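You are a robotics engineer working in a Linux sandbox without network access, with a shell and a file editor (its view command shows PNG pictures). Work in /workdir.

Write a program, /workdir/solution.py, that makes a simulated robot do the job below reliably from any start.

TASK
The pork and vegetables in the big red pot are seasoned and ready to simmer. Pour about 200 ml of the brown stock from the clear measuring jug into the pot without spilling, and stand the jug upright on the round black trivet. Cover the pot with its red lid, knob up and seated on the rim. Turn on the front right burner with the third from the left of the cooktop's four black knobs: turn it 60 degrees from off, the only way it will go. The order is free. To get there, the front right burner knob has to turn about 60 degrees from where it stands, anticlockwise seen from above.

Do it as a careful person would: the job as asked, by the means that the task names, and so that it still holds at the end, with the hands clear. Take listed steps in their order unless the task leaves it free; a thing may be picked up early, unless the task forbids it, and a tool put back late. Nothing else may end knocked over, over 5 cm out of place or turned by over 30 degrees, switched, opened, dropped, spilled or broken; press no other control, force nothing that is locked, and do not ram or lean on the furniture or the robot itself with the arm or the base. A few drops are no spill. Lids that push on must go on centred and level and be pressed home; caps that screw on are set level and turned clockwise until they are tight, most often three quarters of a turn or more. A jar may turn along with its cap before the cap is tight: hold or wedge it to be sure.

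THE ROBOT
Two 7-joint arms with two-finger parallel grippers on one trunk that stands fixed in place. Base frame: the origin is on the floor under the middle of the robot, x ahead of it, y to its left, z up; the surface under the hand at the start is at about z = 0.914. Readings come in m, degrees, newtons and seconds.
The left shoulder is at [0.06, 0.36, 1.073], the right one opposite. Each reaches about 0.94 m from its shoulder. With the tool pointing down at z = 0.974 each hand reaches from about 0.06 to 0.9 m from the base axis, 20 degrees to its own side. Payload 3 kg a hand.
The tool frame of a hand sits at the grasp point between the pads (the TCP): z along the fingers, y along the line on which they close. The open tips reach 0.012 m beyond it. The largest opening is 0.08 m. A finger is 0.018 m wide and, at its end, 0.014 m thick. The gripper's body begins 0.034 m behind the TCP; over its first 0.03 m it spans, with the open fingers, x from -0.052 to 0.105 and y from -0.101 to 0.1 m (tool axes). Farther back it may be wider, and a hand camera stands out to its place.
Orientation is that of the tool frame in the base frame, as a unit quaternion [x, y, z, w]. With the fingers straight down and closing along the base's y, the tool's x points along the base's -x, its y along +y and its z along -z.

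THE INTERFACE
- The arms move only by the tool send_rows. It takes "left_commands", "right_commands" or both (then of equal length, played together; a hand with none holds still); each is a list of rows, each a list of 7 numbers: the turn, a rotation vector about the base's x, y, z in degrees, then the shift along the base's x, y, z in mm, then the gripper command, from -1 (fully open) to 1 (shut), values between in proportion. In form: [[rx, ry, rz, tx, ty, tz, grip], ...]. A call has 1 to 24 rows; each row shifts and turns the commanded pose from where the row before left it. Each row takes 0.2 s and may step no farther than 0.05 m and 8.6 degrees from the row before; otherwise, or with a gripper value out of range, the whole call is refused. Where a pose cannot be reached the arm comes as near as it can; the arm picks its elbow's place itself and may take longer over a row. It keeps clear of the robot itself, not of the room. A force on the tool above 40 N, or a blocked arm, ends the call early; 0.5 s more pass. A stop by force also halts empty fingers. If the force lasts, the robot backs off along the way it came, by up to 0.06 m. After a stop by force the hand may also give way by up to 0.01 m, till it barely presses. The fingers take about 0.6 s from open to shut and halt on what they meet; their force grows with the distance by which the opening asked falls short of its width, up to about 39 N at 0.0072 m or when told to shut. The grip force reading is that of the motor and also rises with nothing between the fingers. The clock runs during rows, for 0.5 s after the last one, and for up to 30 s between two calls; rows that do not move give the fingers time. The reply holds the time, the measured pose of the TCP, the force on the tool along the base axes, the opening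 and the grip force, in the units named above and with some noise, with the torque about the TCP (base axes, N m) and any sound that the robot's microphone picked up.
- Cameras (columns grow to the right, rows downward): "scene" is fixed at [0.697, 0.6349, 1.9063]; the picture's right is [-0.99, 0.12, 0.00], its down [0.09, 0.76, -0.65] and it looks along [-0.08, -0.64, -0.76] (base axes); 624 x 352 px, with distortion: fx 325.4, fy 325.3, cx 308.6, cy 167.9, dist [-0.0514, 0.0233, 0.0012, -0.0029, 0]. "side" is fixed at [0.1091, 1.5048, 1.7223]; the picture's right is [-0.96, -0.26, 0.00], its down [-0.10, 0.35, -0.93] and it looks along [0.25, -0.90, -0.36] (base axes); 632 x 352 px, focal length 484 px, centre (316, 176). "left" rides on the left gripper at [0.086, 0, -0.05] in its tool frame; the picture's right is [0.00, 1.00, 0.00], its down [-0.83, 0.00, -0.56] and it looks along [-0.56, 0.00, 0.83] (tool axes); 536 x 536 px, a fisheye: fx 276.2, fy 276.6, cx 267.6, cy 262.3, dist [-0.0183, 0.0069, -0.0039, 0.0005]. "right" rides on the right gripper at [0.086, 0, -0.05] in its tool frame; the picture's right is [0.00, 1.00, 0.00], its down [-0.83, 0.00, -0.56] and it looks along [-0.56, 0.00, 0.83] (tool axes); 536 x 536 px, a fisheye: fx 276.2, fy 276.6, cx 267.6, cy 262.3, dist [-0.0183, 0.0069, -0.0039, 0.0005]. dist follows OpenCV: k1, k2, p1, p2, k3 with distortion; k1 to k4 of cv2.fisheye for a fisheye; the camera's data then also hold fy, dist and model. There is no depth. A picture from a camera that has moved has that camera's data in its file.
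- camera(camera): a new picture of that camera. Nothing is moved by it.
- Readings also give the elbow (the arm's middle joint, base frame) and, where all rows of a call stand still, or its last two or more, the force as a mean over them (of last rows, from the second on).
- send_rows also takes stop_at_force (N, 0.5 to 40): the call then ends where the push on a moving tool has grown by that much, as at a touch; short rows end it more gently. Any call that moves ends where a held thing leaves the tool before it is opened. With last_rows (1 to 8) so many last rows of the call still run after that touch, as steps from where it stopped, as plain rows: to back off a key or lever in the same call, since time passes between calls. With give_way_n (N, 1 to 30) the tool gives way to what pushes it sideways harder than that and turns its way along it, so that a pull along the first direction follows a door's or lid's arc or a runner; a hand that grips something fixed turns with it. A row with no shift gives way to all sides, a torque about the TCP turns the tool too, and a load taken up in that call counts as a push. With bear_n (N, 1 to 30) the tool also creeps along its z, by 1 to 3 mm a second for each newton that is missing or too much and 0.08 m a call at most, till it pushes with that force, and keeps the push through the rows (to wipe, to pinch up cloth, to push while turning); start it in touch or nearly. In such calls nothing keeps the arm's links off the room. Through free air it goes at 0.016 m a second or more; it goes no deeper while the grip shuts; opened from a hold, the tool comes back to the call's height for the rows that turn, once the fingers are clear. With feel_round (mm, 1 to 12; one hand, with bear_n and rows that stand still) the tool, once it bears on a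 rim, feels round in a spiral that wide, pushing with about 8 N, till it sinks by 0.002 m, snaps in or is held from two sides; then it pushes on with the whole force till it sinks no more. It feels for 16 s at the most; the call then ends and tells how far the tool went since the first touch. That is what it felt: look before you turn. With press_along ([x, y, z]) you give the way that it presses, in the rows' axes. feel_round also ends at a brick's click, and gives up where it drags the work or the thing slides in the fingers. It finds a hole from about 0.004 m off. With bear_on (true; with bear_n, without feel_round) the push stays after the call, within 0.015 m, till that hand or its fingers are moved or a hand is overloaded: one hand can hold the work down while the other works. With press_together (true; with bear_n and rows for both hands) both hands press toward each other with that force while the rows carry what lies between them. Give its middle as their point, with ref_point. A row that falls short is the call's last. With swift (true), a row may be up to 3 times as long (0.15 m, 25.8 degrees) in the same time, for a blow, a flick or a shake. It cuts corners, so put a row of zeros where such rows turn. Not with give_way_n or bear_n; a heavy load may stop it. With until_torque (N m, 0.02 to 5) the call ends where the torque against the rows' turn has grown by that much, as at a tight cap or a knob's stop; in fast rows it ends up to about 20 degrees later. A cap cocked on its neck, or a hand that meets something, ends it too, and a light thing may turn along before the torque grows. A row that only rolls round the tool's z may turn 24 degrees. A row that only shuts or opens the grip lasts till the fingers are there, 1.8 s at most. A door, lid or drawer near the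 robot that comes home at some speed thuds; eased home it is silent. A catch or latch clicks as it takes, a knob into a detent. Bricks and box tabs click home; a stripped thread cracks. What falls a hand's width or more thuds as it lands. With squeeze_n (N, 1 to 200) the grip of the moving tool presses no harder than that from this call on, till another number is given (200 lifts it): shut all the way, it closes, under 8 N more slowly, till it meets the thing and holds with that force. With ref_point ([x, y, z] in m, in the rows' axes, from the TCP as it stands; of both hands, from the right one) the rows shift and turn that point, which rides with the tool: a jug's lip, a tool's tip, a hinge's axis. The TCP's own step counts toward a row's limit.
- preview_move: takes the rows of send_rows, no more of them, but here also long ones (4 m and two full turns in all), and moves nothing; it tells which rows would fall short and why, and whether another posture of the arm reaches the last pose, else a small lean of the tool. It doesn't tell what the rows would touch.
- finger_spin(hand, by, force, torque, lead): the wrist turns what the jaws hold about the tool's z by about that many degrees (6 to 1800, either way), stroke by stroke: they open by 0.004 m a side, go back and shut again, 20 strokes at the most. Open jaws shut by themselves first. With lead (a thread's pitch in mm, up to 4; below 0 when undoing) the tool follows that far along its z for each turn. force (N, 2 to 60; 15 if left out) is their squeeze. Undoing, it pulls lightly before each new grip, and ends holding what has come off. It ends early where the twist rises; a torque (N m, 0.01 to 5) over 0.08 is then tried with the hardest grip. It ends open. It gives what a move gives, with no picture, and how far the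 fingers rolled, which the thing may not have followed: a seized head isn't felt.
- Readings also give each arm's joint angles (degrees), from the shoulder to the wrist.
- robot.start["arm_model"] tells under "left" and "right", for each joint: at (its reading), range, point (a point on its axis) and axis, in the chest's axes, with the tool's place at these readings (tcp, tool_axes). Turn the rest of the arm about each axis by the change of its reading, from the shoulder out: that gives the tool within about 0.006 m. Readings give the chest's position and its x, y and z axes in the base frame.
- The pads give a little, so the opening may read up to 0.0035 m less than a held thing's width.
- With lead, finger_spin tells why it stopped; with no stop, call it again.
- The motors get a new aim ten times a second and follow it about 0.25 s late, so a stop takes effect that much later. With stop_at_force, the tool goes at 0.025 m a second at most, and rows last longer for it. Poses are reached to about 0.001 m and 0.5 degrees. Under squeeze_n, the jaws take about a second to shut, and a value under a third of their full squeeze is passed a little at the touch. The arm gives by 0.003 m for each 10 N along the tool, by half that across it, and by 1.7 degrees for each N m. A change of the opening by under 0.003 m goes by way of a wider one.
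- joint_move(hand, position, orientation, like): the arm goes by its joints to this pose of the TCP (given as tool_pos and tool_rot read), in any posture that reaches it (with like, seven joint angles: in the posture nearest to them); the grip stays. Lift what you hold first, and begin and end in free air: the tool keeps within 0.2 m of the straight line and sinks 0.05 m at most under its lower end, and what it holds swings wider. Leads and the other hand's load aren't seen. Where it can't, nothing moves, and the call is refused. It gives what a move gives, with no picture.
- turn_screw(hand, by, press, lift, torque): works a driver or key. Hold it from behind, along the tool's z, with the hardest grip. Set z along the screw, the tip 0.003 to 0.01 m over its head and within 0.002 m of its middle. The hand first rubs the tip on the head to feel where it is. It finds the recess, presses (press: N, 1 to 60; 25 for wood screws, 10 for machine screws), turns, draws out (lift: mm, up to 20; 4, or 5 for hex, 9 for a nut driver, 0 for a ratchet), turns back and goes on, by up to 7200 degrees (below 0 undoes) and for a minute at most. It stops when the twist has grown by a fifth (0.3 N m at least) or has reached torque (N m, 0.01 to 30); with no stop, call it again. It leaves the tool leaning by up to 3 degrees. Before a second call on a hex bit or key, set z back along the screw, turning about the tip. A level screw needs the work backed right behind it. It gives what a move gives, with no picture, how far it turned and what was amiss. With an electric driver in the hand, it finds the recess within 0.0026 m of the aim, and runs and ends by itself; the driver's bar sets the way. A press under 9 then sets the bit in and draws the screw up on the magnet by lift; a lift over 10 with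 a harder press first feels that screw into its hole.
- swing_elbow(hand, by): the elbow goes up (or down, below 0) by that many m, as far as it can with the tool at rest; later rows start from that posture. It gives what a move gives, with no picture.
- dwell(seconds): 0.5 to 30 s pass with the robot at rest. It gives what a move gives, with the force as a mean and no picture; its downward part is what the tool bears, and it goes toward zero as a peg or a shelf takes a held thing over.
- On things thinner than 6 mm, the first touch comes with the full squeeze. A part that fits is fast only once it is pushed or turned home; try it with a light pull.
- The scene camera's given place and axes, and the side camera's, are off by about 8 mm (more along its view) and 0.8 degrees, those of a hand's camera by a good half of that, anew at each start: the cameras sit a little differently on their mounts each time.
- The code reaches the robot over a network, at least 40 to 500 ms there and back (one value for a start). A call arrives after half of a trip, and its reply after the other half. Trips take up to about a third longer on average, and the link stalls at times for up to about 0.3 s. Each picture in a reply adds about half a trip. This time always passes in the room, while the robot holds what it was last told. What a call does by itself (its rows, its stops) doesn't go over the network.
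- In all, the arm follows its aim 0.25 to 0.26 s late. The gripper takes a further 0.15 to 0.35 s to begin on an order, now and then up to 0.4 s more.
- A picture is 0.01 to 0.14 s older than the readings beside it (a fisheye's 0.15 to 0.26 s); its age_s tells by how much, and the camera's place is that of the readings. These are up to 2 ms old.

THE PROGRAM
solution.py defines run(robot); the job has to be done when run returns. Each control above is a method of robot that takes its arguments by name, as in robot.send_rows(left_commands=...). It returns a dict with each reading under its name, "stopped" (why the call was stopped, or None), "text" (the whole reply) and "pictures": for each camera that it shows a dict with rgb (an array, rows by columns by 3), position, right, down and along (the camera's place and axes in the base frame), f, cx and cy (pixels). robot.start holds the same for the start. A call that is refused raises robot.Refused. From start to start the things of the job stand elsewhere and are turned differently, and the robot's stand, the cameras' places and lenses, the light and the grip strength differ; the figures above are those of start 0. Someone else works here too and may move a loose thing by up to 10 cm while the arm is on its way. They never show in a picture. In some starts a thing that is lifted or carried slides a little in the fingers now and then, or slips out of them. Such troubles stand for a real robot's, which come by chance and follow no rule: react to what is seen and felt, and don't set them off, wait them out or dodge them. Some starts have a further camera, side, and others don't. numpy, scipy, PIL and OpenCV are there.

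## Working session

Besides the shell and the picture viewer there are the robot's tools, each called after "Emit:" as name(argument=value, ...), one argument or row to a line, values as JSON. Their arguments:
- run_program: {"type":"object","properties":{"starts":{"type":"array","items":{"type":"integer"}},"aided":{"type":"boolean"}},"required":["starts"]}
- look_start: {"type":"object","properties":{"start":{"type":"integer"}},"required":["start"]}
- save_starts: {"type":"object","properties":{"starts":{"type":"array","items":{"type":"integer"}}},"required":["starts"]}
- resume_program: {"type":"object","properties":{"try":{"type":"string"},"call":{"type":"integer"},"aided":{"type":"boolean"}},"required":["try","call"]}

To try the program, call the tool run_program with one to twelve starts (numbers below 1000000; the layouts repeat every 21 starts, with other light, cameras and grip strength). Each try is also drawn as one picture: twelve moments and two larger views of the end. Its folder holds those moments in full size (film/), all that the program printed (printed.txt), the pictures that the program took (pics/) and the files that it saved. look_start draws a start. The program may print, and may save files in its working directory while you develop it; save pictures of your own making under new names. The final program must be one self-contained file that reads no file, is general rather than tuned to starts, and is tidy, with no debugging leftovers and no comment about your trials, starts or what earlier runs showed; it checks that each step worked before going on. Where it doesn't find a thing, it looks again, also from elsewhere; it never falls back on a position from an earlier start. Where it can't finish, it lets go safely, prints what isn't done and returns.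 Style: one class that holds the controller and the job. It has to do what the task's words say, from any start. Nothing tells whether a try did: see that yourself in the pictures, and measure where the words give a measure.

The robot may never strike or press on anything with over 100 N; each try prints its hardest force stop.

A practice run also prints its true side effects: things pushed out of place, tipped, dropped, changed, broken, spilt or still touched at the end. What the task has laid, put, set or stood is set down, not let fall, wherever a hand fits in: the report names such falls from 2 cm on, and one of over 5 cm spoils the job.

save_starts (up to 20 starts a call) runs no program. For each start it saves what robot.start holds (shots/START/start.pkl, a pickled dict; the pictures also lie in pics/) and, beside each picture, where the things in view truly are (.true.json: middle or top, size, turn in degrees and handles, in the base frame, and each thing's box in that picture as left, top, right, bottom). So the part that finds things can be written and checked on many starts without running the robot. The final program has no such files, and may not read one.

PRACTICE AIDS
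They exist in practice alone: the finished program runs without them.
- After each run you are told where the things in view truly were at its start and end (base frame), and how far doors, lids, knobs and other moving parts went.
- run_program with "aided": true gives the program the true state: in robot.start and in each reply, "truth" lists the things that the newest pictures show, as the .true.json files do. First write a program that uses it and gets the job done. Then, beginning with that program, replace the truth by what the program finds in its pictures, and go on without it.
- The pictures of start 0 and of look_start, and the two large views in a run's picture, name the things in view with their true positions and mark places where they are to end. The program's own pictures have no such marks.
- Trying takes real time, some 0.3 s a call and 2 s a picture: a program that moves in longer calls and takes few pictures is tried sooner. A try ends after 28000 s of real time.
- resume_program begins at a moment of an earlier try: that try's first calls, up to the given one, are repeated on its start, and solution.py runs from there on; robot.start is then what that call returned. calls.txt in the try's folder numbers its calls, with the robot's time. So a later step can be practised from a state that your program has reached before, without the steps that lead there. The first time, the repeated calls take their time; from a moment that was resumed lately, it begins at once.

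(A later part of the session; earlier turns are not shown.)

Emit:
run_program(
  starts=[620,621,622,630,632,633],
)

```text
start 620: the program ran to its end; ended at 323 s after 211 calls; force stops 0; side effects: none; picture: runs/029_start620/film.png
truly, at the start (base frame, m): stock jug middle [0.591, -0.075, 0.986], turned -91.0 degrees; cast iron pot middle [0.95, -0.4, 0.999], turned -97.0 degrees; trivet middle [0.57, 0.145, 0.923], turned 69.0 degrees; pot lid middle [0.59, -0.371, 0.948], turned -90.0 degrees; red pot rim top [0.95, -0.4, 1.054], turned -90.0 degrees; front right burner knob middle [0.769, -0.278, 0.925], turned to 0.0 degrees (shut 0.0, open 150.0)
truly, at the end (base frame, m): stock jug middle [0.551, 0.144, 1.004], turned -175.0 degrees; cast iron pot middle [0.95, -0.4, 0.999], turned -97.0 degrees; trivet middle [0.57, 0.145, 0.923], turned 69.0 degrees; pot lid middle [0.951, -0.401, 1.084], turned -49.0 degrees; red pot rim top [0.95, -0.4, 1.054], turned -90.0 degrees; front right burner knob middle [0.769, -0.278, 0.925], turned to 60.1 degrees (shut 0.0, open 150.0)
truly, parts that move: front right burner knob turns from 0 (shut) to 150 (open) degrees: 0 at the start, 0 to 60.1 on the way, 60.1 at the end; rear right burner knob turns from 0 (shut) to 150 (open) degrees: 0 at the start, 0 to 0 on the way, 0 at the end; front left burner knob turns from 0 (shut) to 150 (open) degrees: 0 at the start, 0 to 0 on the way, 0 at the end; oven mode dial turns from 0 (shut) to 270 (open) degrees: 0 at the start, 0 to 0 on the way, 0 at the end; rear left burner knob turns from 0 (shut) to 150 (open) degrees: 0 at the start, 0 to 0 on the way, 0 at the end; oven temperature dial turns from 0 (shut) to 260 (open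) degrees: 0 at the start, 0 to 0 on the way, 0 at the end; pepper mill crank turns from 0 (shut) to 360 (open) degrees: 0 at the start, 0 to 0 on the way, 0 at the end; top drawer slides from 0 (shut) to 475 (open) mm: 0 at the start, 0 to 0 on the way, 0 at the end
Poured 202 ml.
The job is done.

start 621: the program ran to its end; ended at 552 s after 337 calls; force stops 0; side effects: pot lid was dropped, not set down; picture: runs/029_start621/film.png
truly, at the start (base frame, m): stock jug middle [0.473, -0.07, 0.986], turned 80.0 degrees; cast iron pot middle [0.85, -0.35, 0.999], turned -98.0 degrees; trivet middle [0.437, 0.239, 0.923], turned 95.0 degrees; pot lid middle [0.49, -0.321, 0.948], turned -90.0 degrees; red pot rim top [0.85, -0.35, 1.054], turned -90.0 degrees; front right burner knob middle [0.669, -0.228, 0.925], turned to 0.0 degrees (shut 0.0, open 150.0); saucepan lid middle [0.815, 0.036, 1.059], turned 45.0 degrees; front left burner knob middle [0.669, 0.057, 0.925], turned to 0.0 degrees (shut 0.0, open 150.0); rear left burner knob middle [0.669, 0.157, 0.925], turned to 0.0 degrees (shut 0.0, open 150.0); coarse salt cap middle [0.685, 0.29, 0.989], turned -78.0 degrees; saucepan middle [0.874, 0.095, 0.993], turned 45.0 degrees; coarse salt jar middle [0.685, 0.29, 0.954], turned -78.0 degrees; pepper mill crank middle [0.815, 0.306, 1.047], turned to 0.0 degrees (shut 0.0, open 360.0); burner grate middle [0.815, 0.036, 0.929], turned -90.0 degrees
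truly, at the end (base frame, m): stock jug middle [0.419, 0.223, 1.004], turned -137.0 degrees; cast iron pot middle [0.851, -0.351, 0.999], turned -97.0 degrees; trivet middle [0.437, 0.239, 0.923], turned 95.0 degrees; pot lid middle [0.635, -0.32, 1.02], turned -67.0 degrees; red pot rim top [0.851, -0.351, 1.054], turned -90.0 degrees; front right burner knob middle [0.669, -0.228, 0.925], turned to 0.0 degrees (shut 0.0, open 150.0); rear right burner knob middle [0.669, -0.328, 0.925], turned to 0.0 degrees (shut 0.0, open 150.0); carrot slice middle [0.75, -0.356, 0.962], turned -90.0 degrees; onion piece middle [0.775, -0.345, 0.96], turned -90.0 degrees; smoked pork chunk middle [0.758, -0.384, 0.962], turned -81.0 degrees; wooden spatula middle [0.789, -0.152, 0.923], turned 3.0 degrees; smoked pork chunk middle [0.807, -0.33, 0.965], turned -91.0 degrees; saucepan lid middle [0.815, 0.036, 1.059], turned 45.0 degrees; carrot slice middle [0.768, -0.409, 0.961], turned -87.0 degrees; front left burner knob middle [0.669, 0.057, 0.925], turned to 0.0 degrees (shut 0.0, open 150.0)
truly, parts that move: front right burner knob turns from 0 (shut) to 150 (open) degrees: 0 at the start, 0 to 0 on the way, 0 at the end; front left burner knob turns from 0 (shut) to 150 (open) degrees: 0 at the start, 0 to 0 on the way, 0 at the end; rear left burner knob turns from 0 (shut) to 150 (open) degrees: 0 at the start, 0 to 0 on the way, 0 at the end; pepper mill crank turns from 0 (shut) to 360 (open) degrees: 0 at the start, 0 to 0 on the way, 0 at the end; rear right burner knob turns from 0 (shut) to 150 (open) degrees: 0 at the start, 0 to 0 on the way, 0 at the end; oven mode dial turns from 0 (shut) to 270 (open) degrees: 0 at the start, 0 to 0 on the way, 0 at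 the end; oven temperature dial turns from 0 (shut) to 260 (open) degrees: 0 at the start, 0 to 0 on the way, 0 at the end
Poured 202 ml.
Trouble: the lid slipped out.
Trouble: the lid is not to be seen.
Trouble: the lid is not to be seen.
Trouble: the lid is not to be seen.
Trouble: the lid is not to be seen.
Trouble: the knob is not to be seen.
Trouble: the knob is not to be seen.
Trouble: the knob is not to be seen.
Trouble: the knob is not to be seen.
Trouble: the knob is not to be seen.
Not done: covering the pot, turning on the burner.

start 622: the program ran to its end; ended at 356 s after 213 calls; force stops 0; side effects: none; picture: runs/029_start622/film.png
truly, at the start (base frame, m): stock jug middle [0.516, 0.018, 0.986], turned -3.0 degrees; cast iron pot middle [0.85, -0.45, 0.999], turned -98.0 degrees; trivet middle [0.49, 0.221, 0.923], turned -154.0 degrees; pot lid middle [0.472, -0.452, 0.948], turned 85.0 degrees; red pot rim top [0.85, -0.45, 1.054], turned -90.0 degrees; front right burner knob middle [0.669, -0.328, 0.925], turned to 0.0 degrees (shut 0.0, open 150.0); rear right burner knob middle [0.669, -0.428, 0.925], turned to 0.0 degrees (shut 0.0, open 150.0)
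truly, at the end (base frame, m): stock jug middle [0.477, 0.218, 1.004], turned -166.0 degrees; cast iron pot middle [0.85, -0.45, 0.999], turned -98.0 degrees; trivet middle [0.49, 0.221, 0.923], turned -154.0 degrees; pot lid middle [0.851, -0.451, 1.084], turned 134.0 degrees; red pot rim top [0.85, -0.45, 1.054], turned -90.0 degrees; front right burner knob middle [0.669, -0.328, 0.925], turned to 60.0 degrees (shut 0.0, open 150.0); front left burner knob middle [0.669, -0.043, 0.925], turned to 0.0 degrees (shut 0.0, open 150.0); saucepan lid middle [0.815, -0.064, 1.059], turned 45.0 degrees; rear right burner knob middle [0.669, -0.428, 0.925], turned to 0.0 degrees (shut 0.0, open 150.0); wooden spatula middle [0.789, -0.252, 0.923], turned 3.0 degrees; rear left burner knob middle [0.669, 0.057, 0.925], turned to 0.0 degrees (shut 0.0, open 150.0)
truly, parts that move: front right burner knob turns from 0 (shut) to 150 (open) degrees: 0 at the start, 0 to 60 on the way, 60 at the end; rear right burner knob turns from 0 (shut) to 150 (open) degrees: 0 at the start, 0 to 0 on the way, 0 at the end; front left burner knob turns from 0 (shut) to 150 (open) degrees: 0 at the start, 0 to 0 on the way, 0 at the end; rear left burner knob turns from 0 (shut) to 150 (open) degrees: 0 at the start, 0 to 0 on the way, 0 at the end; oven mode dial turns from 0 (shut) to 270 (open) degrees: 0 at the start, 0 to 0 on the way, 0 at the end; pepper mill crank turns from 0 (shut) to 360 (open) degrees: 0 at the start, 0 to 0 on the way, 0 at the end; top drawer slides from 0 (shut) to 475 (open) mm: 0 at the start, 0 to 0 on the way, 0 at the end; oven temperature dial turns from 0 (shut) to 260 (open) degrees: 0 at the start, 0 to 0 on the way, 0 at the end
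Poured 210 ml.
The job is done.

start 630: the program ran to its end; ended at 282 s after 186 calls; force stops 0; side effects: none; picture: runs/029_start630/film.png
truly, at the start (base frame, m): stock jug middle [0.557, -0.123, 0.986], turned 163.0 degrees; cast iron pot middle [0.9, -0.4, 0.999], turned -98.0 degrees; trivet middle [0.524, 0.237, 0.923], turned 30.0 degrees; pot lid middle [0.54, -0.371, 0.948], turned -90.0 degrees; red pot rim top [0.9, -0.4, 1.054], turned -90.0 degrees; front right burner knob middle [0.719, -0.278, 0.925], turned to 0.0 degrees (shut 0.0, open 150.0); rear right burner knob middle [0.719, -0.378, 0.925], turned to 0.0 degrees (shut 0.0, open 150.0)
truly, at the end (base frame, m): stock jug middle [0.502, 0.233, 1.004], turned -168.0 degrees; cast iron pot middle [0.9, -0.4, 0.999], turned -98.0 degrees; trivet middle [0.524, 0.237, 0.923], turned 30.0 degrees; pot lid middle [0.9, -0.401, 1.084], turned -48.0 degrees; red pot rim top [0.9, -0.4, 1.054], turned -90.0 degrees; front right burner knob middle [0.719, -0.278, 0.925], turned to 60.2 degrees (shut 0.0, open 150.0); rear right burner knob middle [0.719, -0.378, 0.925], turned to 0.0 degrees (shut 0.0, open 150.0); front left burner knob middle [0.719, 0.007, 0.925], turned to 0.0 degrees (shut 0.0, open 150.0)
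truly, parts that move: front right burner knob turns from 0 (shut) to 150 (open) degrees: 0 at the start, 0 to 60.2 on the way, 60.2 at the end; rear right burner knob turns from 0 (shut) to 150 (open) degrees: 0 at the start, 0 to 0 on the way, 0 at the end; front left burner knob turns from 0 (shut) to 150 (open) degrees: 0 at the start, 0 to 0 on the way, 0 at the end; rear left burner knob turns from 0 (shut) to 150 (open) degrees: 0 at the start, 0 to 0 on the way, -0 at the end; oven mode dial turns from 0 (shut) to 270 (open) degrees: 0 at the start, 0 to 0 on the way, 0 at the end; oven temperature dial turns from 0 (shut) to 260 (open) degrees: 0 at the start, 0 to 0 on the way, 0 at the end; pepper mill crank turns from 0 (shut) to 360 (open) degrees: 0 at the start, 0 to 0 on the way, 0 at the end; top drawer slides from 0 (shut) to 475 (open) mm: 0 at the start, 0 to 0 on the way, 0 at the end
Poured 195 ml.
The job is done.

start 632: the program ran to its end; ended at 379 s after 215 calls; force stops 0; side effects: none; picture: runs/029_start632/film.png
truly, at the start (base frame, m): stock jug middle [0.471, -0.088, 0.986], turned 59.0 degrees; cast iron pot middle [0.9, -0.4, 0.999], turned -98.0 degrees; trivet middle [0.53, 0.268, 0.923], turned -8.0 degrees; pot lid middle [0.523, -0.454, 0.948], turned 169.0 degrees; red pot rim top [0.9, -0.4, 1.054], turned -90.0 degrees; front right burner knob middle [0.719, -0.278, 0.925], turned to 0.0 degrees (shut 0.0, open 150.0)
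truly, at the end (base frame, m): stock jug middle [0.518, 0.264, 1.004], turned -167.0 degrees; cast iron pot middle [0.9, -0.4, 0.999], turned -98.0 degrees; trivet middle [0.53, 0.268, 0.923], turned -8.0 degrees; pot lid middle [0.9, -0.401, 1.084], turned -139.0 degrees; red pot rim top [0.9, -0.4, 1.054], turned -90.0 degrees; front right burner knob middle [0.719, -0.278, 0.925], turned to 60.0 degrees (shut 0.0, open 150.0); rear right burner knob middle [0.719, -0.378, 0.925], turned to 0.0 degrees (shut 0.0, open 150.0); front left burner knob middle [0.719, 0.007, 0.925], turned to 0.0 degrees (shut 0.0, open 150.0)
truly, parts that move: front right burner knob turns from 0 (shut) to 150 (open) degrees: 0 at the start, 0 to 60 on the way, 60 at the end; rear right burner knob turns from 0 (shut) to 150 (open) degrees: 0 at the start, 0 to 0 on the way, 0 at the end; front left burner knob turns from 0 (shut) to 150 (open) degrees: 0 at the start, 0 to 0 on the way, 0 at the end; rear left burner knob turns from 0 (shut) to 150 (open) degrees: 0 at the start, 0 to 0 on the way, 0 at the end; oven mode dial turns from 0 (shut) to 270 (open) degrees: 0 at the start, 0 to 0 on the way, 0 at the end; oven temperature dial turns from 0 (shut) to 260 (open) degrees: 0 at the start, 0 to 0 on the way, 0 at the end; pepper mill crank turns from 0 (shut) to 360 (open) degrees: 0 at the start, 0 to 0 on the way, 0 at the end; top drawer slides from 0 (shut) to 475 (open) mm: 0 at the start, 0 to 0 on the way, 0 at the end
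Poured 193 ml.
The job is done.

start 633: the program ran to its end; ended at 349 s after 211 calls; force stops 0; side effects: none; picture: runs/029_start633/film.png
truly, at the start (base frame, m): stock jug middle [0.474, -0.166, 0.986], turned -80.0 degrees; cast iron pot middle [0.9, -0.45, 0.999], turned -97.0 degrees; trivet middle [0.535, 0.24, 0.923], turned -155.0 degrees; pot lid middle [0.507, -0.504, 0.948], turned 87.0 degrees; red pot rim top [0.9, -0.45, 1.054], turned -90.0 degrees; front right burner knob middle [0.719, -0.328, 0.925], turned to 0.0 degrees (shut 0.0, open 150.0)
truly, at the end (base frame, m): stock jug middle [0.523, 0.237, 1.004], turned -169.0 degrees; cast iron pot middle [0.9, -0.45, 0.999], turned -97.0 degrees; trivet middle [0.535, 0.24, 0.923], turned -155.0 degrees; pot lid middle [0.901, -0.45, 1.084], turned 141.0 degrees; red pot rim top [0.9, -0.45, 1.054], turned -90.0 degrees; front right burner knob middle [0.719, -0.328, 0.925], turned to 59.6 degrees (shut 0.0, open 150.0); front left burner knob middle [0.719, -0.043, 0.925], turned to 0.0 degrees (shut 0.0, open 150.0); saucepan lid middle [0.865, -0.064, 1.059], turned 45.0 degrees
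truly, parts that move: front right burner knob turns from 0 (shut) to 150 (open) degrees: 0 at the start, 0 to 59.6 on the way, 59.6 at the end; rear right burner knob turns from 0 (shut) to 150 (open) degrees: 0 at the start, 0 to 0 on the way, 0 at the end; front left burner knob turns from 0 (shut) to 150 (open) degrees: 0 at the start, 0 to 0 on the way, 0 at the end; rear left burner knob turns from 0 (shut) to 150 (open) degrees: 0 at the start, 0 to 0 on the way, 0 at the end; oven mode dial turns from 0 (shut) to 270 (open) degrees: 0 at the start, 0 to 0 on the way, 0 at the end; oven temperature dial turns from 0 (shut) to 260 (open) degrees: 0 at the start, 0 to 0 on the way, 0 at the end; pepper mill crank turns from 0 (shut) to 360 (open) degrees: 0 at the start, 0 to 0 on the way, 0 at the end; top drawer slides from 0 (shut) to 475 (open) mm: 0 at the start, 0 to 0 on the way, 0 at the end
Poured 207 ml.
The job is done.
```

View /workdir/runs/029_start621/film.png

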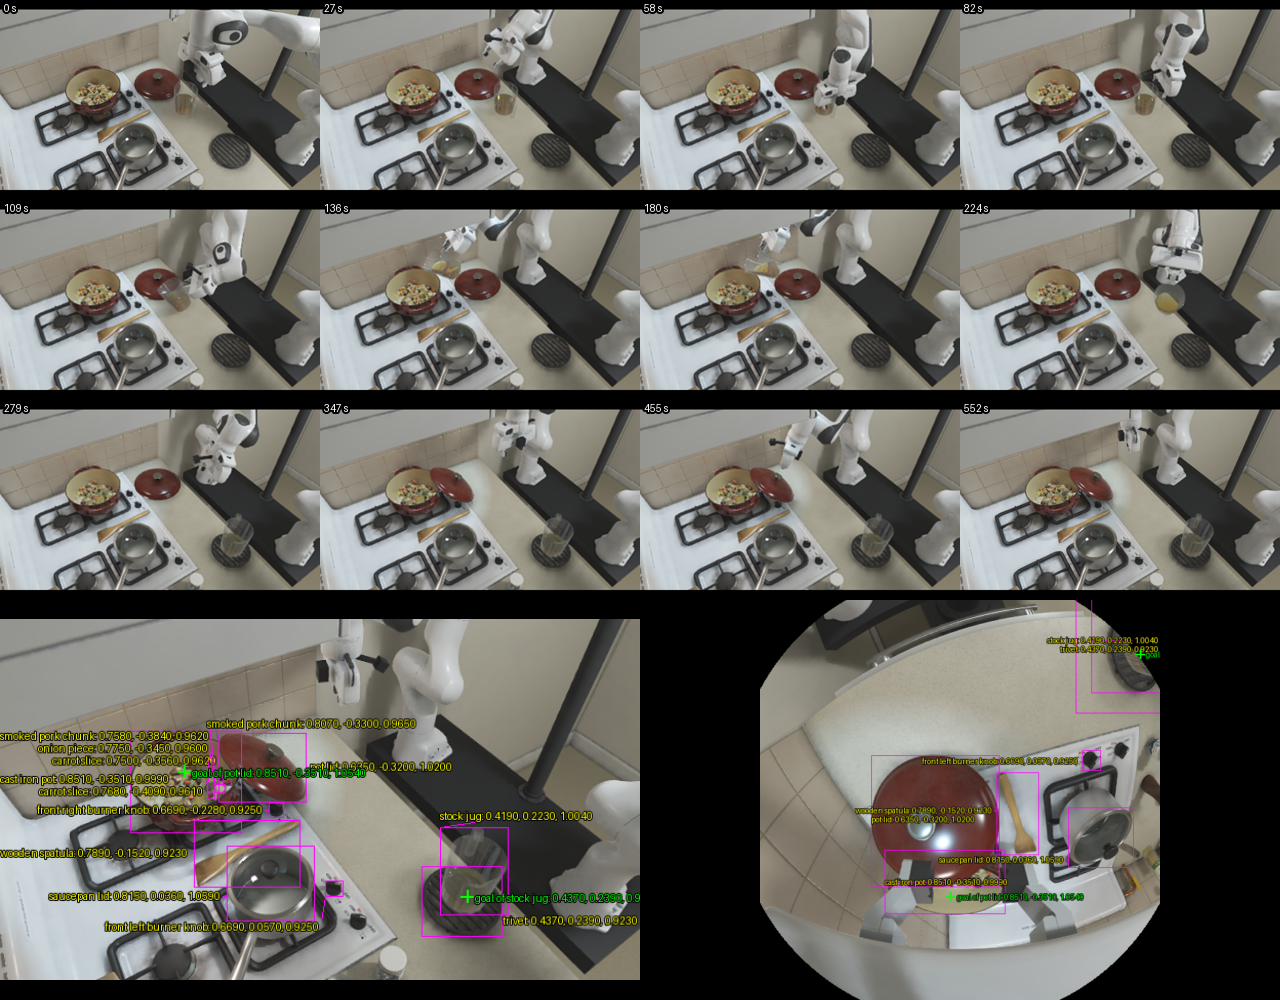

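```bash
cd /workdir; sed -n 150,215p runs/029_start621/calls.txt | tr '\n' ';'; ls runs/029_start621/pics | grep right.png | tr '\n' ' '; nproc; uptime; ls -la --time-style=full-iso runs/029_start6*/printed.txt
```

```text
150 265.9 s send_rows;151 267.6 s send_rows;152 269.0 s send_rows;153 271.4 s joint_move;154 273.7 s joint_move;155 275.0 s dwell;156 275.2 s camera;157 276.6 s send_rows;158 279.1 s joint_move;159 281.4 s joint_move;160 282.7 s dwell;161 282.9 s camera;162 285.9 s joint_move;163 287.6 s joint_move;164 288.9 s dwell;165 289.2 s camera;166 293.0 s send_rows;167 294.9 s send_rows;168 296.5 s send_rows;169 298.1 s dwell;170 300.8 s send_rows;171 302.1 s joint_move;172 305.6 s send_rows;173 306.9 s dwell;174 308.3 s send_rows;175 309.9 s send_rows;176 311.7 s send_rows;177 313.4 s joint_move;178 314.9 s joint_move;179 316.2 s dwell;180 316.5 s camera;181 320.8 s joint_move;182 322.1 s dwell;183 322.4 s camera;184 325.2 s joint_move;185 326.5 s dwell;186 326.8 s camera;187 328.7 s joint_move;188 330.5 s joint_move;189 331.8 s dwell;190 332.1 s camera;191 334.1 s joint_move;192 335.4 s dwell;193 335.7 s camera;194 339.2 s joint_move;195 341.7 s joint_move;196 342.9 s dwell;197 343.2 s camera;198 346.0 s joint_move;199 347.3 s dwell;200 347.6 s camera;201 350.5 s joint_move;202 351.8 s dwell;203 352.1 s camera;204 353.9 s joint_move;205 355.2 s dwell;206 355.5 s camera;207 357.6 s dwell;208 358.6 s send_rows;209 360.5 s joint_move;210 361.8 s dwell;211 362.1 s camera;212 366.4 s joint_move;213 367.8 s dwell;214 368.1 s camera;215 370.9 s joint_move;000_right.png 005_right.png 009_right.png 014_right.png 017_right.png 022_right.png 026_right.png 029_right.png 034_right.png 040_right.png 054_right.png 058_right.png 062_right.png 067_right.png 073_right.png 077_right.png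 098_right.png 103_right.png 157_right.png 171_right.png 189_right.png 195_right.png 199_right.png 216_right.png 219_right.png 222_right.png 227_right.png 230_right.png 234_right.png 238_right.png 241_right.png 244_right.png 249_right.png 253_right.png 256_right.png 260_right.png 263_right.png 268_right.png 271_right.png 274_right.png 277_right.png 283_right.png 286_right.png 289_right.png 293_right.png 296_right.png 301_right.png 304_right.png 307_right.png 310_right.png 315_right.png 319_right.png 322_right.png 326_right.png 329_right.png 334_right.png 337_right.png 340_right.png 343_right.png 351_right.png 358_right.png 365_right.png 373_right.png 380_right.png 2
 12:50:23 up 19:30,  0 users,  load average: 0.06, 0.02, 0.00
-rw-r--r-- 1 agent agent  32 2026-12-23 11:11:14.077954290 +0000 runs/029_start620/printed.txt
-rw-r--r-- 1 agent agent 425 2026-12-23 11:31:00.729900999 +0000 runs/029_start621/printed.txt
-rw-r--r-- 1 agent agent  32 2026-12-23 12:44:45.937702268 +0000 runs/029_start622/printed.txt
-rw-r--r-- 1 agent agent  32 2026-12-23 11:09:25.257959177 +0000 runs/029_start630/printed.txt
-rw-r--r-- 1 agent agent  32 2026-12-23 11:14:18.561946005 +0000 runs/029_start632/printed.txt
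-rw-r--r-- 1 agent agent  32 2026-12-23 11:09:12.973959729 +0000 runs/029_start633/printed.txt
```

```bash
cd /workdir && cat dev/vision.py dev/find.py; tail -25 dev/job.py
```

```text
    # ------------------------------------------------------------------ pictures

    def look(self):
        """A picture from the hand, once it has come to rest."""
        self.do('dwell', seconds=0.5)
        return self.develop(self.robot.camera(camera='right')['pictures']['right'], self.now['right_gripper_width'])

    def develop(self, picture, opening):
        """Adds the logarithm of the colours to a picture, blank where it shows the hand or nothing."""
        rows, columns = np.indices(picture['rgb'].shape[:2])
        u, v = np.abs(columns - picture['cx']), rows - picture['cy']
        inner = 1330 * opening - 16
        fingers = (v > 58) & (u > inner) & (u < inner + 72 + 0.7 * (v - 58))
        hidden = fingers | (v > 168 - u ** 2 / 1400) | (np.hypot(u, v) > 272)
        log = np.log(picture['rgb'].astype(np.float32) + 10)
        return dict(picture, log=np.where(hidden[..., None], np.nan, log).astype(np.float32),
                    place=picture['position'] + self.camera_shift,
                    axes=np.array([picture['right'], picture['down'], picture['along']]).T)

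    def eye(self, picture, mount=None):
        """Place and axes of the camera, corrected for how it sits on its mount."""
        mount = self.mount if mount is None else mount
        return picture['place'] + picture['axes'] @ mount[:3], picture['axes'] @ turned(mount[3:])

    def sample(self, picture, points):
        """The log colours at which a grid of points in the room shows in a picture."""
        place, axes = self.eye(picture)
        rays = ((points - place) @ axes).astype(np.float32)
        off = np.maximum(np.hypot(rays[..., 0], rays[..., 1]), 1e-9)
        angle = np.arctan2(off, rays[..., 2])
        scale = angle * np.polyval([*picture['dist'][::-1], 1], angle ** 2) / off
        u, v = picture['f'] * rays[..., 0] * scale + picture['cx'], picture['fy'] * rays[..., 1] * scale + picture['cy']
        return cv2.remap(picture['log'], u.astype(np.float32), v.astype(np.float32), cv2.INTER_LINEAR,
                         borderValue=(np.nan,) * 3)

    @staticmethod
    def plane(low, high, height, pitch):
        """A level grid of points; x runs along its rows."""
        x, y = np.meshgrid(np.arange(low[0], high[0], pitch), np.arange(low[1], high[1], pitch))
        return np.dstack([x, y, np.full_like(x, height)])

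    def grain_matches(self, pictures):
        """Pairs of camera rays that meet in the same patch of the counter's grain."""
        pitch, half, span = 0.0012, 18, 12
        grid, maps = self.plane((0.33, -0.65), (0.8, 0.45), COUNTER, pitch), []
        for picture in pictures:
            grey = self.sample(picture, grid) @ np.float32(BRIGHT)
            grain = cv2.GaussianBlur(grey, (0, 0), 1) - cv2.GaussianBlur(grey, (0, 0), 4)
            rough = cv2.blur(np.float32(~(np.abs(grain) < 0.05)), (2 * half + 1, 2 * half + 1))
            maps.append((np.clip(np.nan_to_num(grain), -0.025, 0.025), rough < 0.02))
        pairs, rays, edge = [], [], half + span
        for i, j in itertools.combinations(range(len(pictures)), 2):
            usable = (maps[i][1] & maps[j][1])[edge:-edge:half, edge:-edge:half]
            for row, column in np.argwhere(usable) * half + edge:
                fit = cv2.matchTemplate(maps[j][0][row - edge:row + edge + 1, column - edge:column + edge + 1],
                                        maps[i][0][row - half:row + half + 1, column - half:column + half + 1],
                                        cv2.TM_CCOEFF_NORMED)
                _, top, _, (u, v) = cv2.minMaxLoc(fit)
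                rivals = cv2.circle(fit.copy(), (u, v), 4, -1, -1)
                if top > 0.3 and 0 < min(u, v) and max(u, v) < 2 * span and rivals.max() < 0.72 * top:
                    offset = pitch * np.array([summit(fit[v], u) - span, summit(fit[:, u], v) - span, 0])
                    eyes = self.eye(pictures[i]), self.eye(pictures[j])
                    pairs.append((i, j))
                    rays.append([(grid[row, column] + k * offset - eyes[k][0]) @ eyes[k][1] for k in (0, 1)])
        return np.array(pairs), np.array(rays)

    def pad_rays(self, hand_view):
        """Camera rays to the corners of the black pads, in a picture that is given in the tool frame."""
        place, axes = self.eye(hand_view)
        steps, rays = 0.0004 * np.arange(-30, 31), []
        outward, forward = np.meshgrid(steps, steps)
        for corner in PAD_CORNERS:
            patch = corner + np.dstack([0 * outward, np.sign(corner[1]) * outward, forward])
            grey = cv2.GaussianBlur(self.sample(hand_view, patch) @ BRIGHT, (0, 0), 1.5)
            across = np.gradient(grey[5:20].mean(0))
            column = 18 + across[18:-15].argmax()
            along = np.gradient(grey[:, column - 16:column - 5].mean(1))
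            row = 15 + along[15:-15].argmax()
            offset = np.array([0, np.sign(corner[1]) * (summit(across, column) - 30), summit(along, row) - 30])
            rays.append((corner + 0.0004 * offset - place) @ axes)
        return np.array(rays)

    def calibrate(self, pictures):
        """Finds how the camera sits on its mount. Returns how many patches agree with the result."""
        hand_view = dict(pictures[0], place=CAMERA, axes=CAMERA_AXES,
                         log=np.log(np.mean([picture['rgb'] for picture in pictures], 0, np.float32) + 10))

        def gaps(mount):
            places, axes = (np.array(part)[pairs] for part in zip(*[self.eye(picture, mount) for picture in pictures]))
            ways = np.einsum('nkij,nkj->nki', axes, rays)
            hits = places + ways * ((COUNTER - places[..., 2]) / ways[..., 2])[..., None]
            return (hits[:, 0, :2] - hits[:, 1, :2]) / 0.0004

        def misfit(mount):
            place, axes = self.eye(hand_view, mount)
            ways = pads @ axes.T
            hits = place + ways * (PAD_CORNERS[:, :1] - place[0]) / ways[:, :1]
            counter = np.arcsinh(gaps(mount).ravel()) * min(1.0, np.sqrt(20 / len(pairs)))
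            return np.r_[counter, trust * (hits - PAD_CORNERS).ravel() / 0.0002, mount[:3] / 0.005, mount[3:] / 0.008]

        for trust in 0.0, 1.0:
            (pairs, rays), pads = self.grain_matches(pictures), self.pad_rays(hand_view)
            if len(pairs) < 10:
                return 0
            self.mount = least_squares(misfit, self.mount, loss='soft_l1', x_scale=0.005).x
        return int((np.abs(gaps(self.mount)).max(1) < 2).sum())

    # ------------------------------------------------------------------ finding things

    def votes(self, pictures, ring, near, reach):
        """A grid of places around near, and for each the share of a ring's edge that shows around it."""
        pitch = min(0.002, ring.radius / 10)
        size = int(ring.radius / pitch) + 3
        margin = reach + size * pitch
        grid = self.plane(near - margin, near + margin, near[2] + ring.height, pitch)
        x, y = np.meshgrid(*[np.arange(-size, size + 1.0)] * 2)
        far = np.maximum(np.hypot(x, y), 1)
        band = np.exp(-0.5 * (far - ring.radius / pitch) ** 2)
        band /= band.sum()
        fall, seen = np.zeros((2, *grid.shape[:2])), np.zeros(grid.shape[:2])
        for picture in pictures:
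            shade = cv2.GaussianBlur(self.sample(picture, grid) @ ring.colour, (7, 7), 1.0)
            slope = np.array(np.gradient(shade)[::-1])
            steep = np.hypot(*slope)
            fall -= np.nan_to_num(slope / np.hypot(steep, 0.025))
            seen += np.isfinite(steep)
        agree = cv2.filter2D(fall[0], -1, band * x / far) + cv2.filter2D(fall[1], -1, band * y / far)
        share = agree / np.maximum(cv2.filter2D(seen, -1, band), 0.6 * np.sqrt(len(pictures)))
        return grid[size:-size, size:-size] - ring.height * UP, share[size:-size, size:-size]

    def edge(self, picture, ring, foot, axes, reach):
        """Rays to a ring's edge within reach of where it is thought to be, and how many spokes were in view."""
        angles = np.linspace(0, 2 * np.pi, 120, endpoint=False)
        spokes = np.c_[np.cos(angles), np.sin(angles), 0 * angles] @ axes.T
        centre, place = foot + ring.height * axes[:, 2], self.eye(picture)[0]
        pitch = max(0.0002, np.linalg.norm(centre - place) / 1000)
        radii = ring.radius + pitch * np.arange(-int(reach / pitch) - 8, int(reach / pitch) + 9)
        shade = self.sample(picture, centre + radii[None, :, None] * spokes[:, None]) @ ring.colour
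        fall = -np.gradient(cv2.GaussianBlur(shade, (13, 1), 2.5), axis=1)[:, 7:-7]
        whole = np.isfinite(fall).all(1)
        rays = []
        for spoke, profile in zip(spokes[whole], fall[whole]):
            at = profile.argmax()
            if 0 < at < len(profile) - 1 and profile[at] > 0.008:
                point = centre + spoke * (radii[7] + pitch * summit(profile, at))
                rays.append([*place, *point - place, ring.radius, ring.height])
        return np.reshape(rays, (-1, 8)), whole.sum()

    def fit(self, pictures, rings, foot, loose=False):
        """The exact foot and axes of a thing near a place, and the share of its visible edges that agree.

        Unless it is loose, the thing is taken to stand level at the given height."""
        def misfit(x):
            axes = turned([x[3], x[4], 0])
            places, ways = (rays[:, :3] - foot - x[:3]) @ axes, rays[:, 3:6] @ axes
            hits = places + ways * ((rays[:, 7] - places[:, 2]) / ways[:, 2])[:, None]
            return np.r_[np.hypot(hits[:, 0], hits[:, 1]) - rays[:, 6] - x[5], x * stiffness]

        stiffness = np.array([0, 0, 0.05, 0.01, 0.01, 10] if loose else [0, 0, 1000, 1000, 1000, 1])
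        x = np.zeros(6)
        for reach in 0.008, 0.004, 0.003:
            found = [self.edge(picture, ring, foot + x[:3], turned([x[3], x[4], 0]), reach)
                     for picture in pictures for ring in rings]
            rays, visible = np.vstack([part[0] for part in found]), sum(part[1] for part in found)
            if len(rays) < 12:
                return foot, np.eye(3), 0.0
            x = least_squares(misfit, x, loss='soft_l1', f_scale=reach / 10, x_scale=1 / (1 + stiffness)).x
        return foot + x[:3], turned([x[3], x[4], 0]), (np.abs(misfit(x)[:-6]) < 0.0015).sum() / max(visible, 40)

    def candidates(self, pictures, rings, near, reach, count=3):
        """The likeliest feet of a thing within reach of a place, each with a score from 0 to 1, the best first."""
        grid, share = self.votes(pictures, rings[0], near, reach)
        found = []
        for _ in range(count):
            at = np.unravel_index(share.argmax(), share.shape)
            foot, _, agree = self.fit(pictures, rings, grid[at])
            found.append((share[at] * agree, foot))
            share[np.linalg.norm(grid - grid[at], axis=2) < 0.03] = -1
        return sorted(found, key=lambda candidate: -candidate[0])

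    def jug_heading(self, pictures, foot):
        """Where the spout points, by the red scale, the handle and the rim; and how far that leads other headings."""
        def wall(height, first, last):
            return [(JUG_TOE[0] + 0.09 * height) * way(angle) + height * UP for angle in np.arange(first, last, 2.0)]

        scale = wall(0.123, 70, 112) + wall(0.0975, 70, 102) + wall(0.0975, 90, 102) + wall(0.071, 90, 102)
        handle = [[x, y, 0.132] for x in np.linspace(-0.094, -0.068, 12) for y in (-0.0108, 0.0108)]
        spout = [[0.0735 - 0.85 * abs(y), y, 0.145] for y in np.linspace(-0.026, 0.026, 20)]
        total = np.zeros(360)
        for points, across, colour, weight in ((scale, 0.006 * UP, RED, 1.0), (handle, 0.002 * way(90), BRIGHT, 1.0),
                                               (spout, 0.002 * way(0), BRIGHT, 0.5)):
            score = np.zeros(360)
            for picture in pictures:
                before, on, after = (self.swept(picture, foot, points + side * across) @ colour for side in (-1, 0, 1))
                if colour is RED:
                    sign = np.clip(np.minimum(on - before, on - after), -0.03, 0.03)
                else:
                    sign = np.minimum(np.hypot(after - before, 2 * on - before - after), 0.04)
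                if np.isfinite(sign).any():
                    score += np.nan_to_num(sign - np.nanmedian(sign)).mean(1)
            if colour is BRIGHT:
                score -= 0.5 * (np.roll(score, 8) + np.roll(score, -8))
            score -= np.median(score)
            total += weight * score / (1e-9 + 1.5 * np.median(np.abs(score)))
        return wrap(float(total.argmax())), total.max() - np.roll(total, -total.argmax())[26:-25].max()

    def knob_heading(self, picture, foot):
        """Where the white line on a knob points."""
        line = np.array([[x, 0.0, 0.028] for x in np.linspace(0.005, 0.014, 10)])
        left, on, right = (self.swept(picture, foot, line + [0, y, 0]) @ BRIGHT for y in (-0.003, 0.0, 0.003))
        ridge = np.nan_to_num(on - np.maximum(left, right)).mean(1)
        if ridge.max() < 0.25:
            raise RuntimeError('the line on the knob is not to be seen')
        return np.angle(np.maximum(ridge - ridge.max() / 2, 0) @ np.exp(1j * np.radians(np.arange(360))), deg=True)

    def swept(self, picture, foot, points):
        """The log colours at points of an upright thing, for each whole degree of its heading."""
        return self.sample(picture, foot + np.einsum('hij,pj->hpi', HEADINGS, points))
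            except (RuntimeError, ValueError, self.robot.Refused) as trouble:
                print('Trouble: %s.' % trouble)
        return False

    def work(self):
        """Does the steps in turn. Without the stock in it, the pot is neither covered nor heated."""
        steps = {'finding the things': self.survey,
                 'pouring the stock': self.pour_stock,
                 'standing the jug on the trivet': self.stand_jug,
                 'covering the pot': self.cover_pot,
                 'turning on the burner': self.turn_on_burner}
        undone, go_on = [], True
        for name, step in steps.items():
            if not go_on:
                undone.append(name)
            elif not self.persist(step):
                undone.append(name)
                go_on = self.persist(self.clear_up) and step not in (self.survey, self.pour_stock)
        if go_on:
            self.persist(self.free_hand)
        print('Not done: %s.' % ', '.join(undone) if undone else 'The job is done.')


def run(robot):
    Cook(robot).work()
```

```bash
cd /workdir && cat runs/027_start598/printed.txt; grep -n "" runs/027_start598/calls.txt | sed -n 145,200p | cut -d: -f2 | tr '\n' ';'; echo; cat dev/mont.py; cat dev/spy2.py; cat dev/ft.sh; python3 - <<'EOF'
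import cv2, glob, numpy as np
fs = sorted(glob.glob('/workdir/runs/029_start621/pics/*_right.png'))
fs = [f for f in fs if 199 <= int(f.split('/')[-1][:3]) <= 253]
ims = [cv2.putText(cv2.resize(cv2.imread(f), (400, 400)), f.split('/')[-1][:3], (5, 20), 0, 0.7, (0, 255, 255), 2) for f in fs[:12]]
cv2.imwrite('/workdir/dev/m621.png', np.vstack([np.hstack(ims[i:i+4]) for i in (0, 4, 8)]))
EOF
```

```text
Poured 191 ml.
Trouble: the lid slipped out.
The job is done.
145 240.4 s dwell;146 241.9 s dwell;147 243.4 s dwell;148 244.9 s dwell;149 246.1 s dwell;150 246.3 s camera;151 247.9 s joint_move;152 249.1 s joint_move;153 251.0 s send_rows;154 253.8 s send_rows;155 256.6 s send_rows;156 258.9 s send_rows;157 261.6 s send_rows;158 263.9 s send_rows;159 265.0 s send_rows;160 267.3 s send_rows;161 268.6 s send_rows;162 270.1 s send_rows;163 271.7 s send_rows;164 273.0 s send_rows;165 276.2 s joint_move;166 277.4 s dwell;167 277.6 s camera;168 278.9 s send_rows;169 280.8 s joint_move;170 282.2 s joint_move;171 283.9 s joint_move;172 285.4 s joint_move;173 286.8 s joint_move;174 288.0 s dwell;175 288.2 s camera;176 290.2 s joint_move;177 291.8 s joint_move;178 293.0 s dwell;179 293.2 s camera;180 296.9 s send_rows;181 298.8 s send_rows;182 300.3 s send_rows;183 301.8 s dwell;184 304.6 s send_rows;185 305.8 s dwell;186 307.1 s send_rows;187 308.6 s send_rows;188 310.4 s send_rows;189 312.3 s joint_move;190 313.6 s dwell;191 313.8 s camera;192 315.9 s joint_move;193 317.5 s joint_move;194 318.7 s dwell;195 318.9 s camera;196 322.6 s send_rows;197 324.3 s send_rows;198 325.8 s send_rows;199 327.3 s dwell;200 329.9 s send_rows;
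import sys
from PIL import Image
# usage: mont.py out cols scale [crop=l,t,r,b] files...
out=sys.argv[1];cols=int(sys.argv[2]);sc=float(sys.argv[3]);fs=sys.argv[4:]
crop=None
if fs[0].startswith('crop='): crop=tuple(map(int,fs[0][5:].split(','))); fs=fs[1:]
ims=[Image.open(f).convert('RGB') for f in fs]
if crop: ims=[i.crop(crop) for i in ims]
ims=[i.resize((int(i.width*sc),int(i.height*sc)),Image.LANCZOS) for i in ims]
w=max(i.width for i in ims);h=max(i.height for i in ims)
W=Image.new('RGB',(w*cols,h*((len(ims)+cols-1)//cols)))
for k,i in enumerate(ims): W.paste(i,((k%cols)*w,(k//cols)*h))
W.save(out)


# ---- dev wrapper: logs calls, saves pictures
import contextlib as _cl, pickle as _pk, sys as _sys, time as _time, traceback as _tb
class _Spy:
    def __init__(s, robot):
        s.r = robot; s.start = robot.start; s.Refused = robot.Refused; s.t0 = _time.time(); s.lim = np.array(robot.start['arm_model']['right']['range']); s.n = 0
    def __getattr__(s, name):
        def call(**k):
            s.n += 1; t = _time.time()
            try: r = getattr(s.r, name)(**k)
            except s.Refused as e:
                print('#%d REFUSED %s after %.0f s: %s' % (s.n, name, _time.time() - t, e), flush=True); raise
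            if 'right_tool_pos' in r:
                q = np.array(r['right_joint angles']); m = np.minimum(q - s.lim[:, 0], s.lim[:, 1] - q).min()
                print('#%d %5.1f %4.0f+%.0f %-4s' % (s.n, r['clock'], t - s.t0, _time.time() - t, name[:4]), ' '.join('%.4f' % x for x in r['right_tool_pos']), 'F', r['right_wrist_force'], 'M', r['right_moment'], 'mF', r.get('right_mean force', ''), 'g', r['right_grasp_force'], 'w', r['right_gripper_width'], 'q', np.round(q).astype(int), 'elb %.3f' % r['right_elbow'][1], 'BAD' if m < 3 or r['right_elbow'][1] < -0.41 else '', (r['stopped'] or '')[:150], 'SOUND %s' % r['sound'] if r.get('sound') else '', flush=True)
                if 'thud' in r['text'] or 'heard' in r['text']: print('   TEXT', [l for l in r['text'].split('\n') if 'thud' in l or 'heard' in l])
            return r
        return call
def _short(x):
    if isinstance(x, np.ndarray): return np.round(x, 4).tolist() if x.size <= 6 else '..'
    if isinstance(x, (float, np.floating)): return round(float(x), 3)
    if isinstance(x, (tuple, list)): return [_short(y) for y in x[:3]]
    if isinstance(x, dict): return 'pic'
    return x
def _trace(name, show):
    f = getattr(Cook, name)
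    def g(self, *a, **k):
        if not show: print('>>', name, [x for x in a if isinstance(x, (str, int))], flush=True)
        r = f(self, *a, **k)
        if show: print('   ==', name, [x for x in a if isinstance(x, str)], _short(r), _short(self.mount) if name == 'calibrate' else '', flush=True)
        return r
    setattr(Cook, name, g)
_FAKE = globals().get('_FAKE')
if not _FAKE:
    _look = Cook.look
    def _saving(self):
        p = _look(self); self.count = getattr(self, 'count', 0) + 1
        name = 'snap_%02d_%s' % (self.count, _sys._getframe(1).f_code.co_name); print('   ', name)
        _pk.dump(dict({k: v for k, v in p.items() if k != 'log'}, tool=self.pose(), opening=self.now['right_gripper_width'], mount=self.mount, shift=self.camera_shift, places=dict(self.places)), open(name + '.pkl', 'wb'))
        return p
    Cook.look = _saving
    _fit = Cook.fit
    def _fit2(self, *a, **k):
        r = _fit(self, *a, **k)
        if _sys._getframe(1).f_code.co_name != 'candidates': print('   == fit', _sys._getframe(1).f_code.co_name, _short(r[0]), 'tilt', np.degrees(turn_of(r[1]))[:2].round(1), 'agree %.2f' % r[2])
        return r
    Cook.fit = _fit2
    for _n in 'calibrate candidates jug_heading knob_heading weigh'.split(): _trace(_n, True)
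for _n in 'survey pour_stock study_jug spin_jug raise_jug feel_jug stand_jug set_down_jug take_lid cover_pot set_down_lid turn_on_burner recover free_hand seek confirm'.split(): _trace(_n, False)
def run(robot):
    with open('log.txt', 'w') as f, _cl.redirect_stdout(f):
        try: Cook(_Spy(robot)).work()
        except Exception: print('CRASH', _tb.format_exc().replace('\n', ' | ')[-900:])
    print(''.join(l[:200] for l in open('log.txt') if any(k in l for k in ('CRASH', 'REFUSED', 'Trouble', 'Poured', 'done'))))
#!/bin/bash
# ft.sh jitter chance from to
cd /workdir; m=$(( ($3+$4)/2 )); export OPENBLAS_NUM_THREADS=1
(python dev/fake2.py $1 $2 $(seq $3 $m) > /tmp/f1 2>&1 & python dev/fake2.py $1 $2 $(seq $((m+1)) $4) > /tmp/f2 2>&1; wait)
cat /tmp/f1 /tmp/f2 > /tmp/f; grep -c OK /tmp/f
awk '/ m /{if(!n++){m=99;e=0;p=9;l=9;h=9} if($7<m)m=$7; if($9<e)e=$9; if($11>r)r=$11; if($13<p)p=$13; if($15<l)l=$15; if($17<h)h=$17; if(!b||$19<b)b=$19} END{print "m",m,"elb",e,"err",r,"post",p,"left",l,"hand",h,"back",b}' /tmp/f
grep -E "FAIL|arm|Error|line " /tmp/f | sed -E "s/'!!!! moved [a-z]+',? ?//g; s/'Trouble: (it is not|the [a-z]+ is no longer)[^']*',? ?//g; s/Trouble: the arm//g" | cut -c1-220
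```

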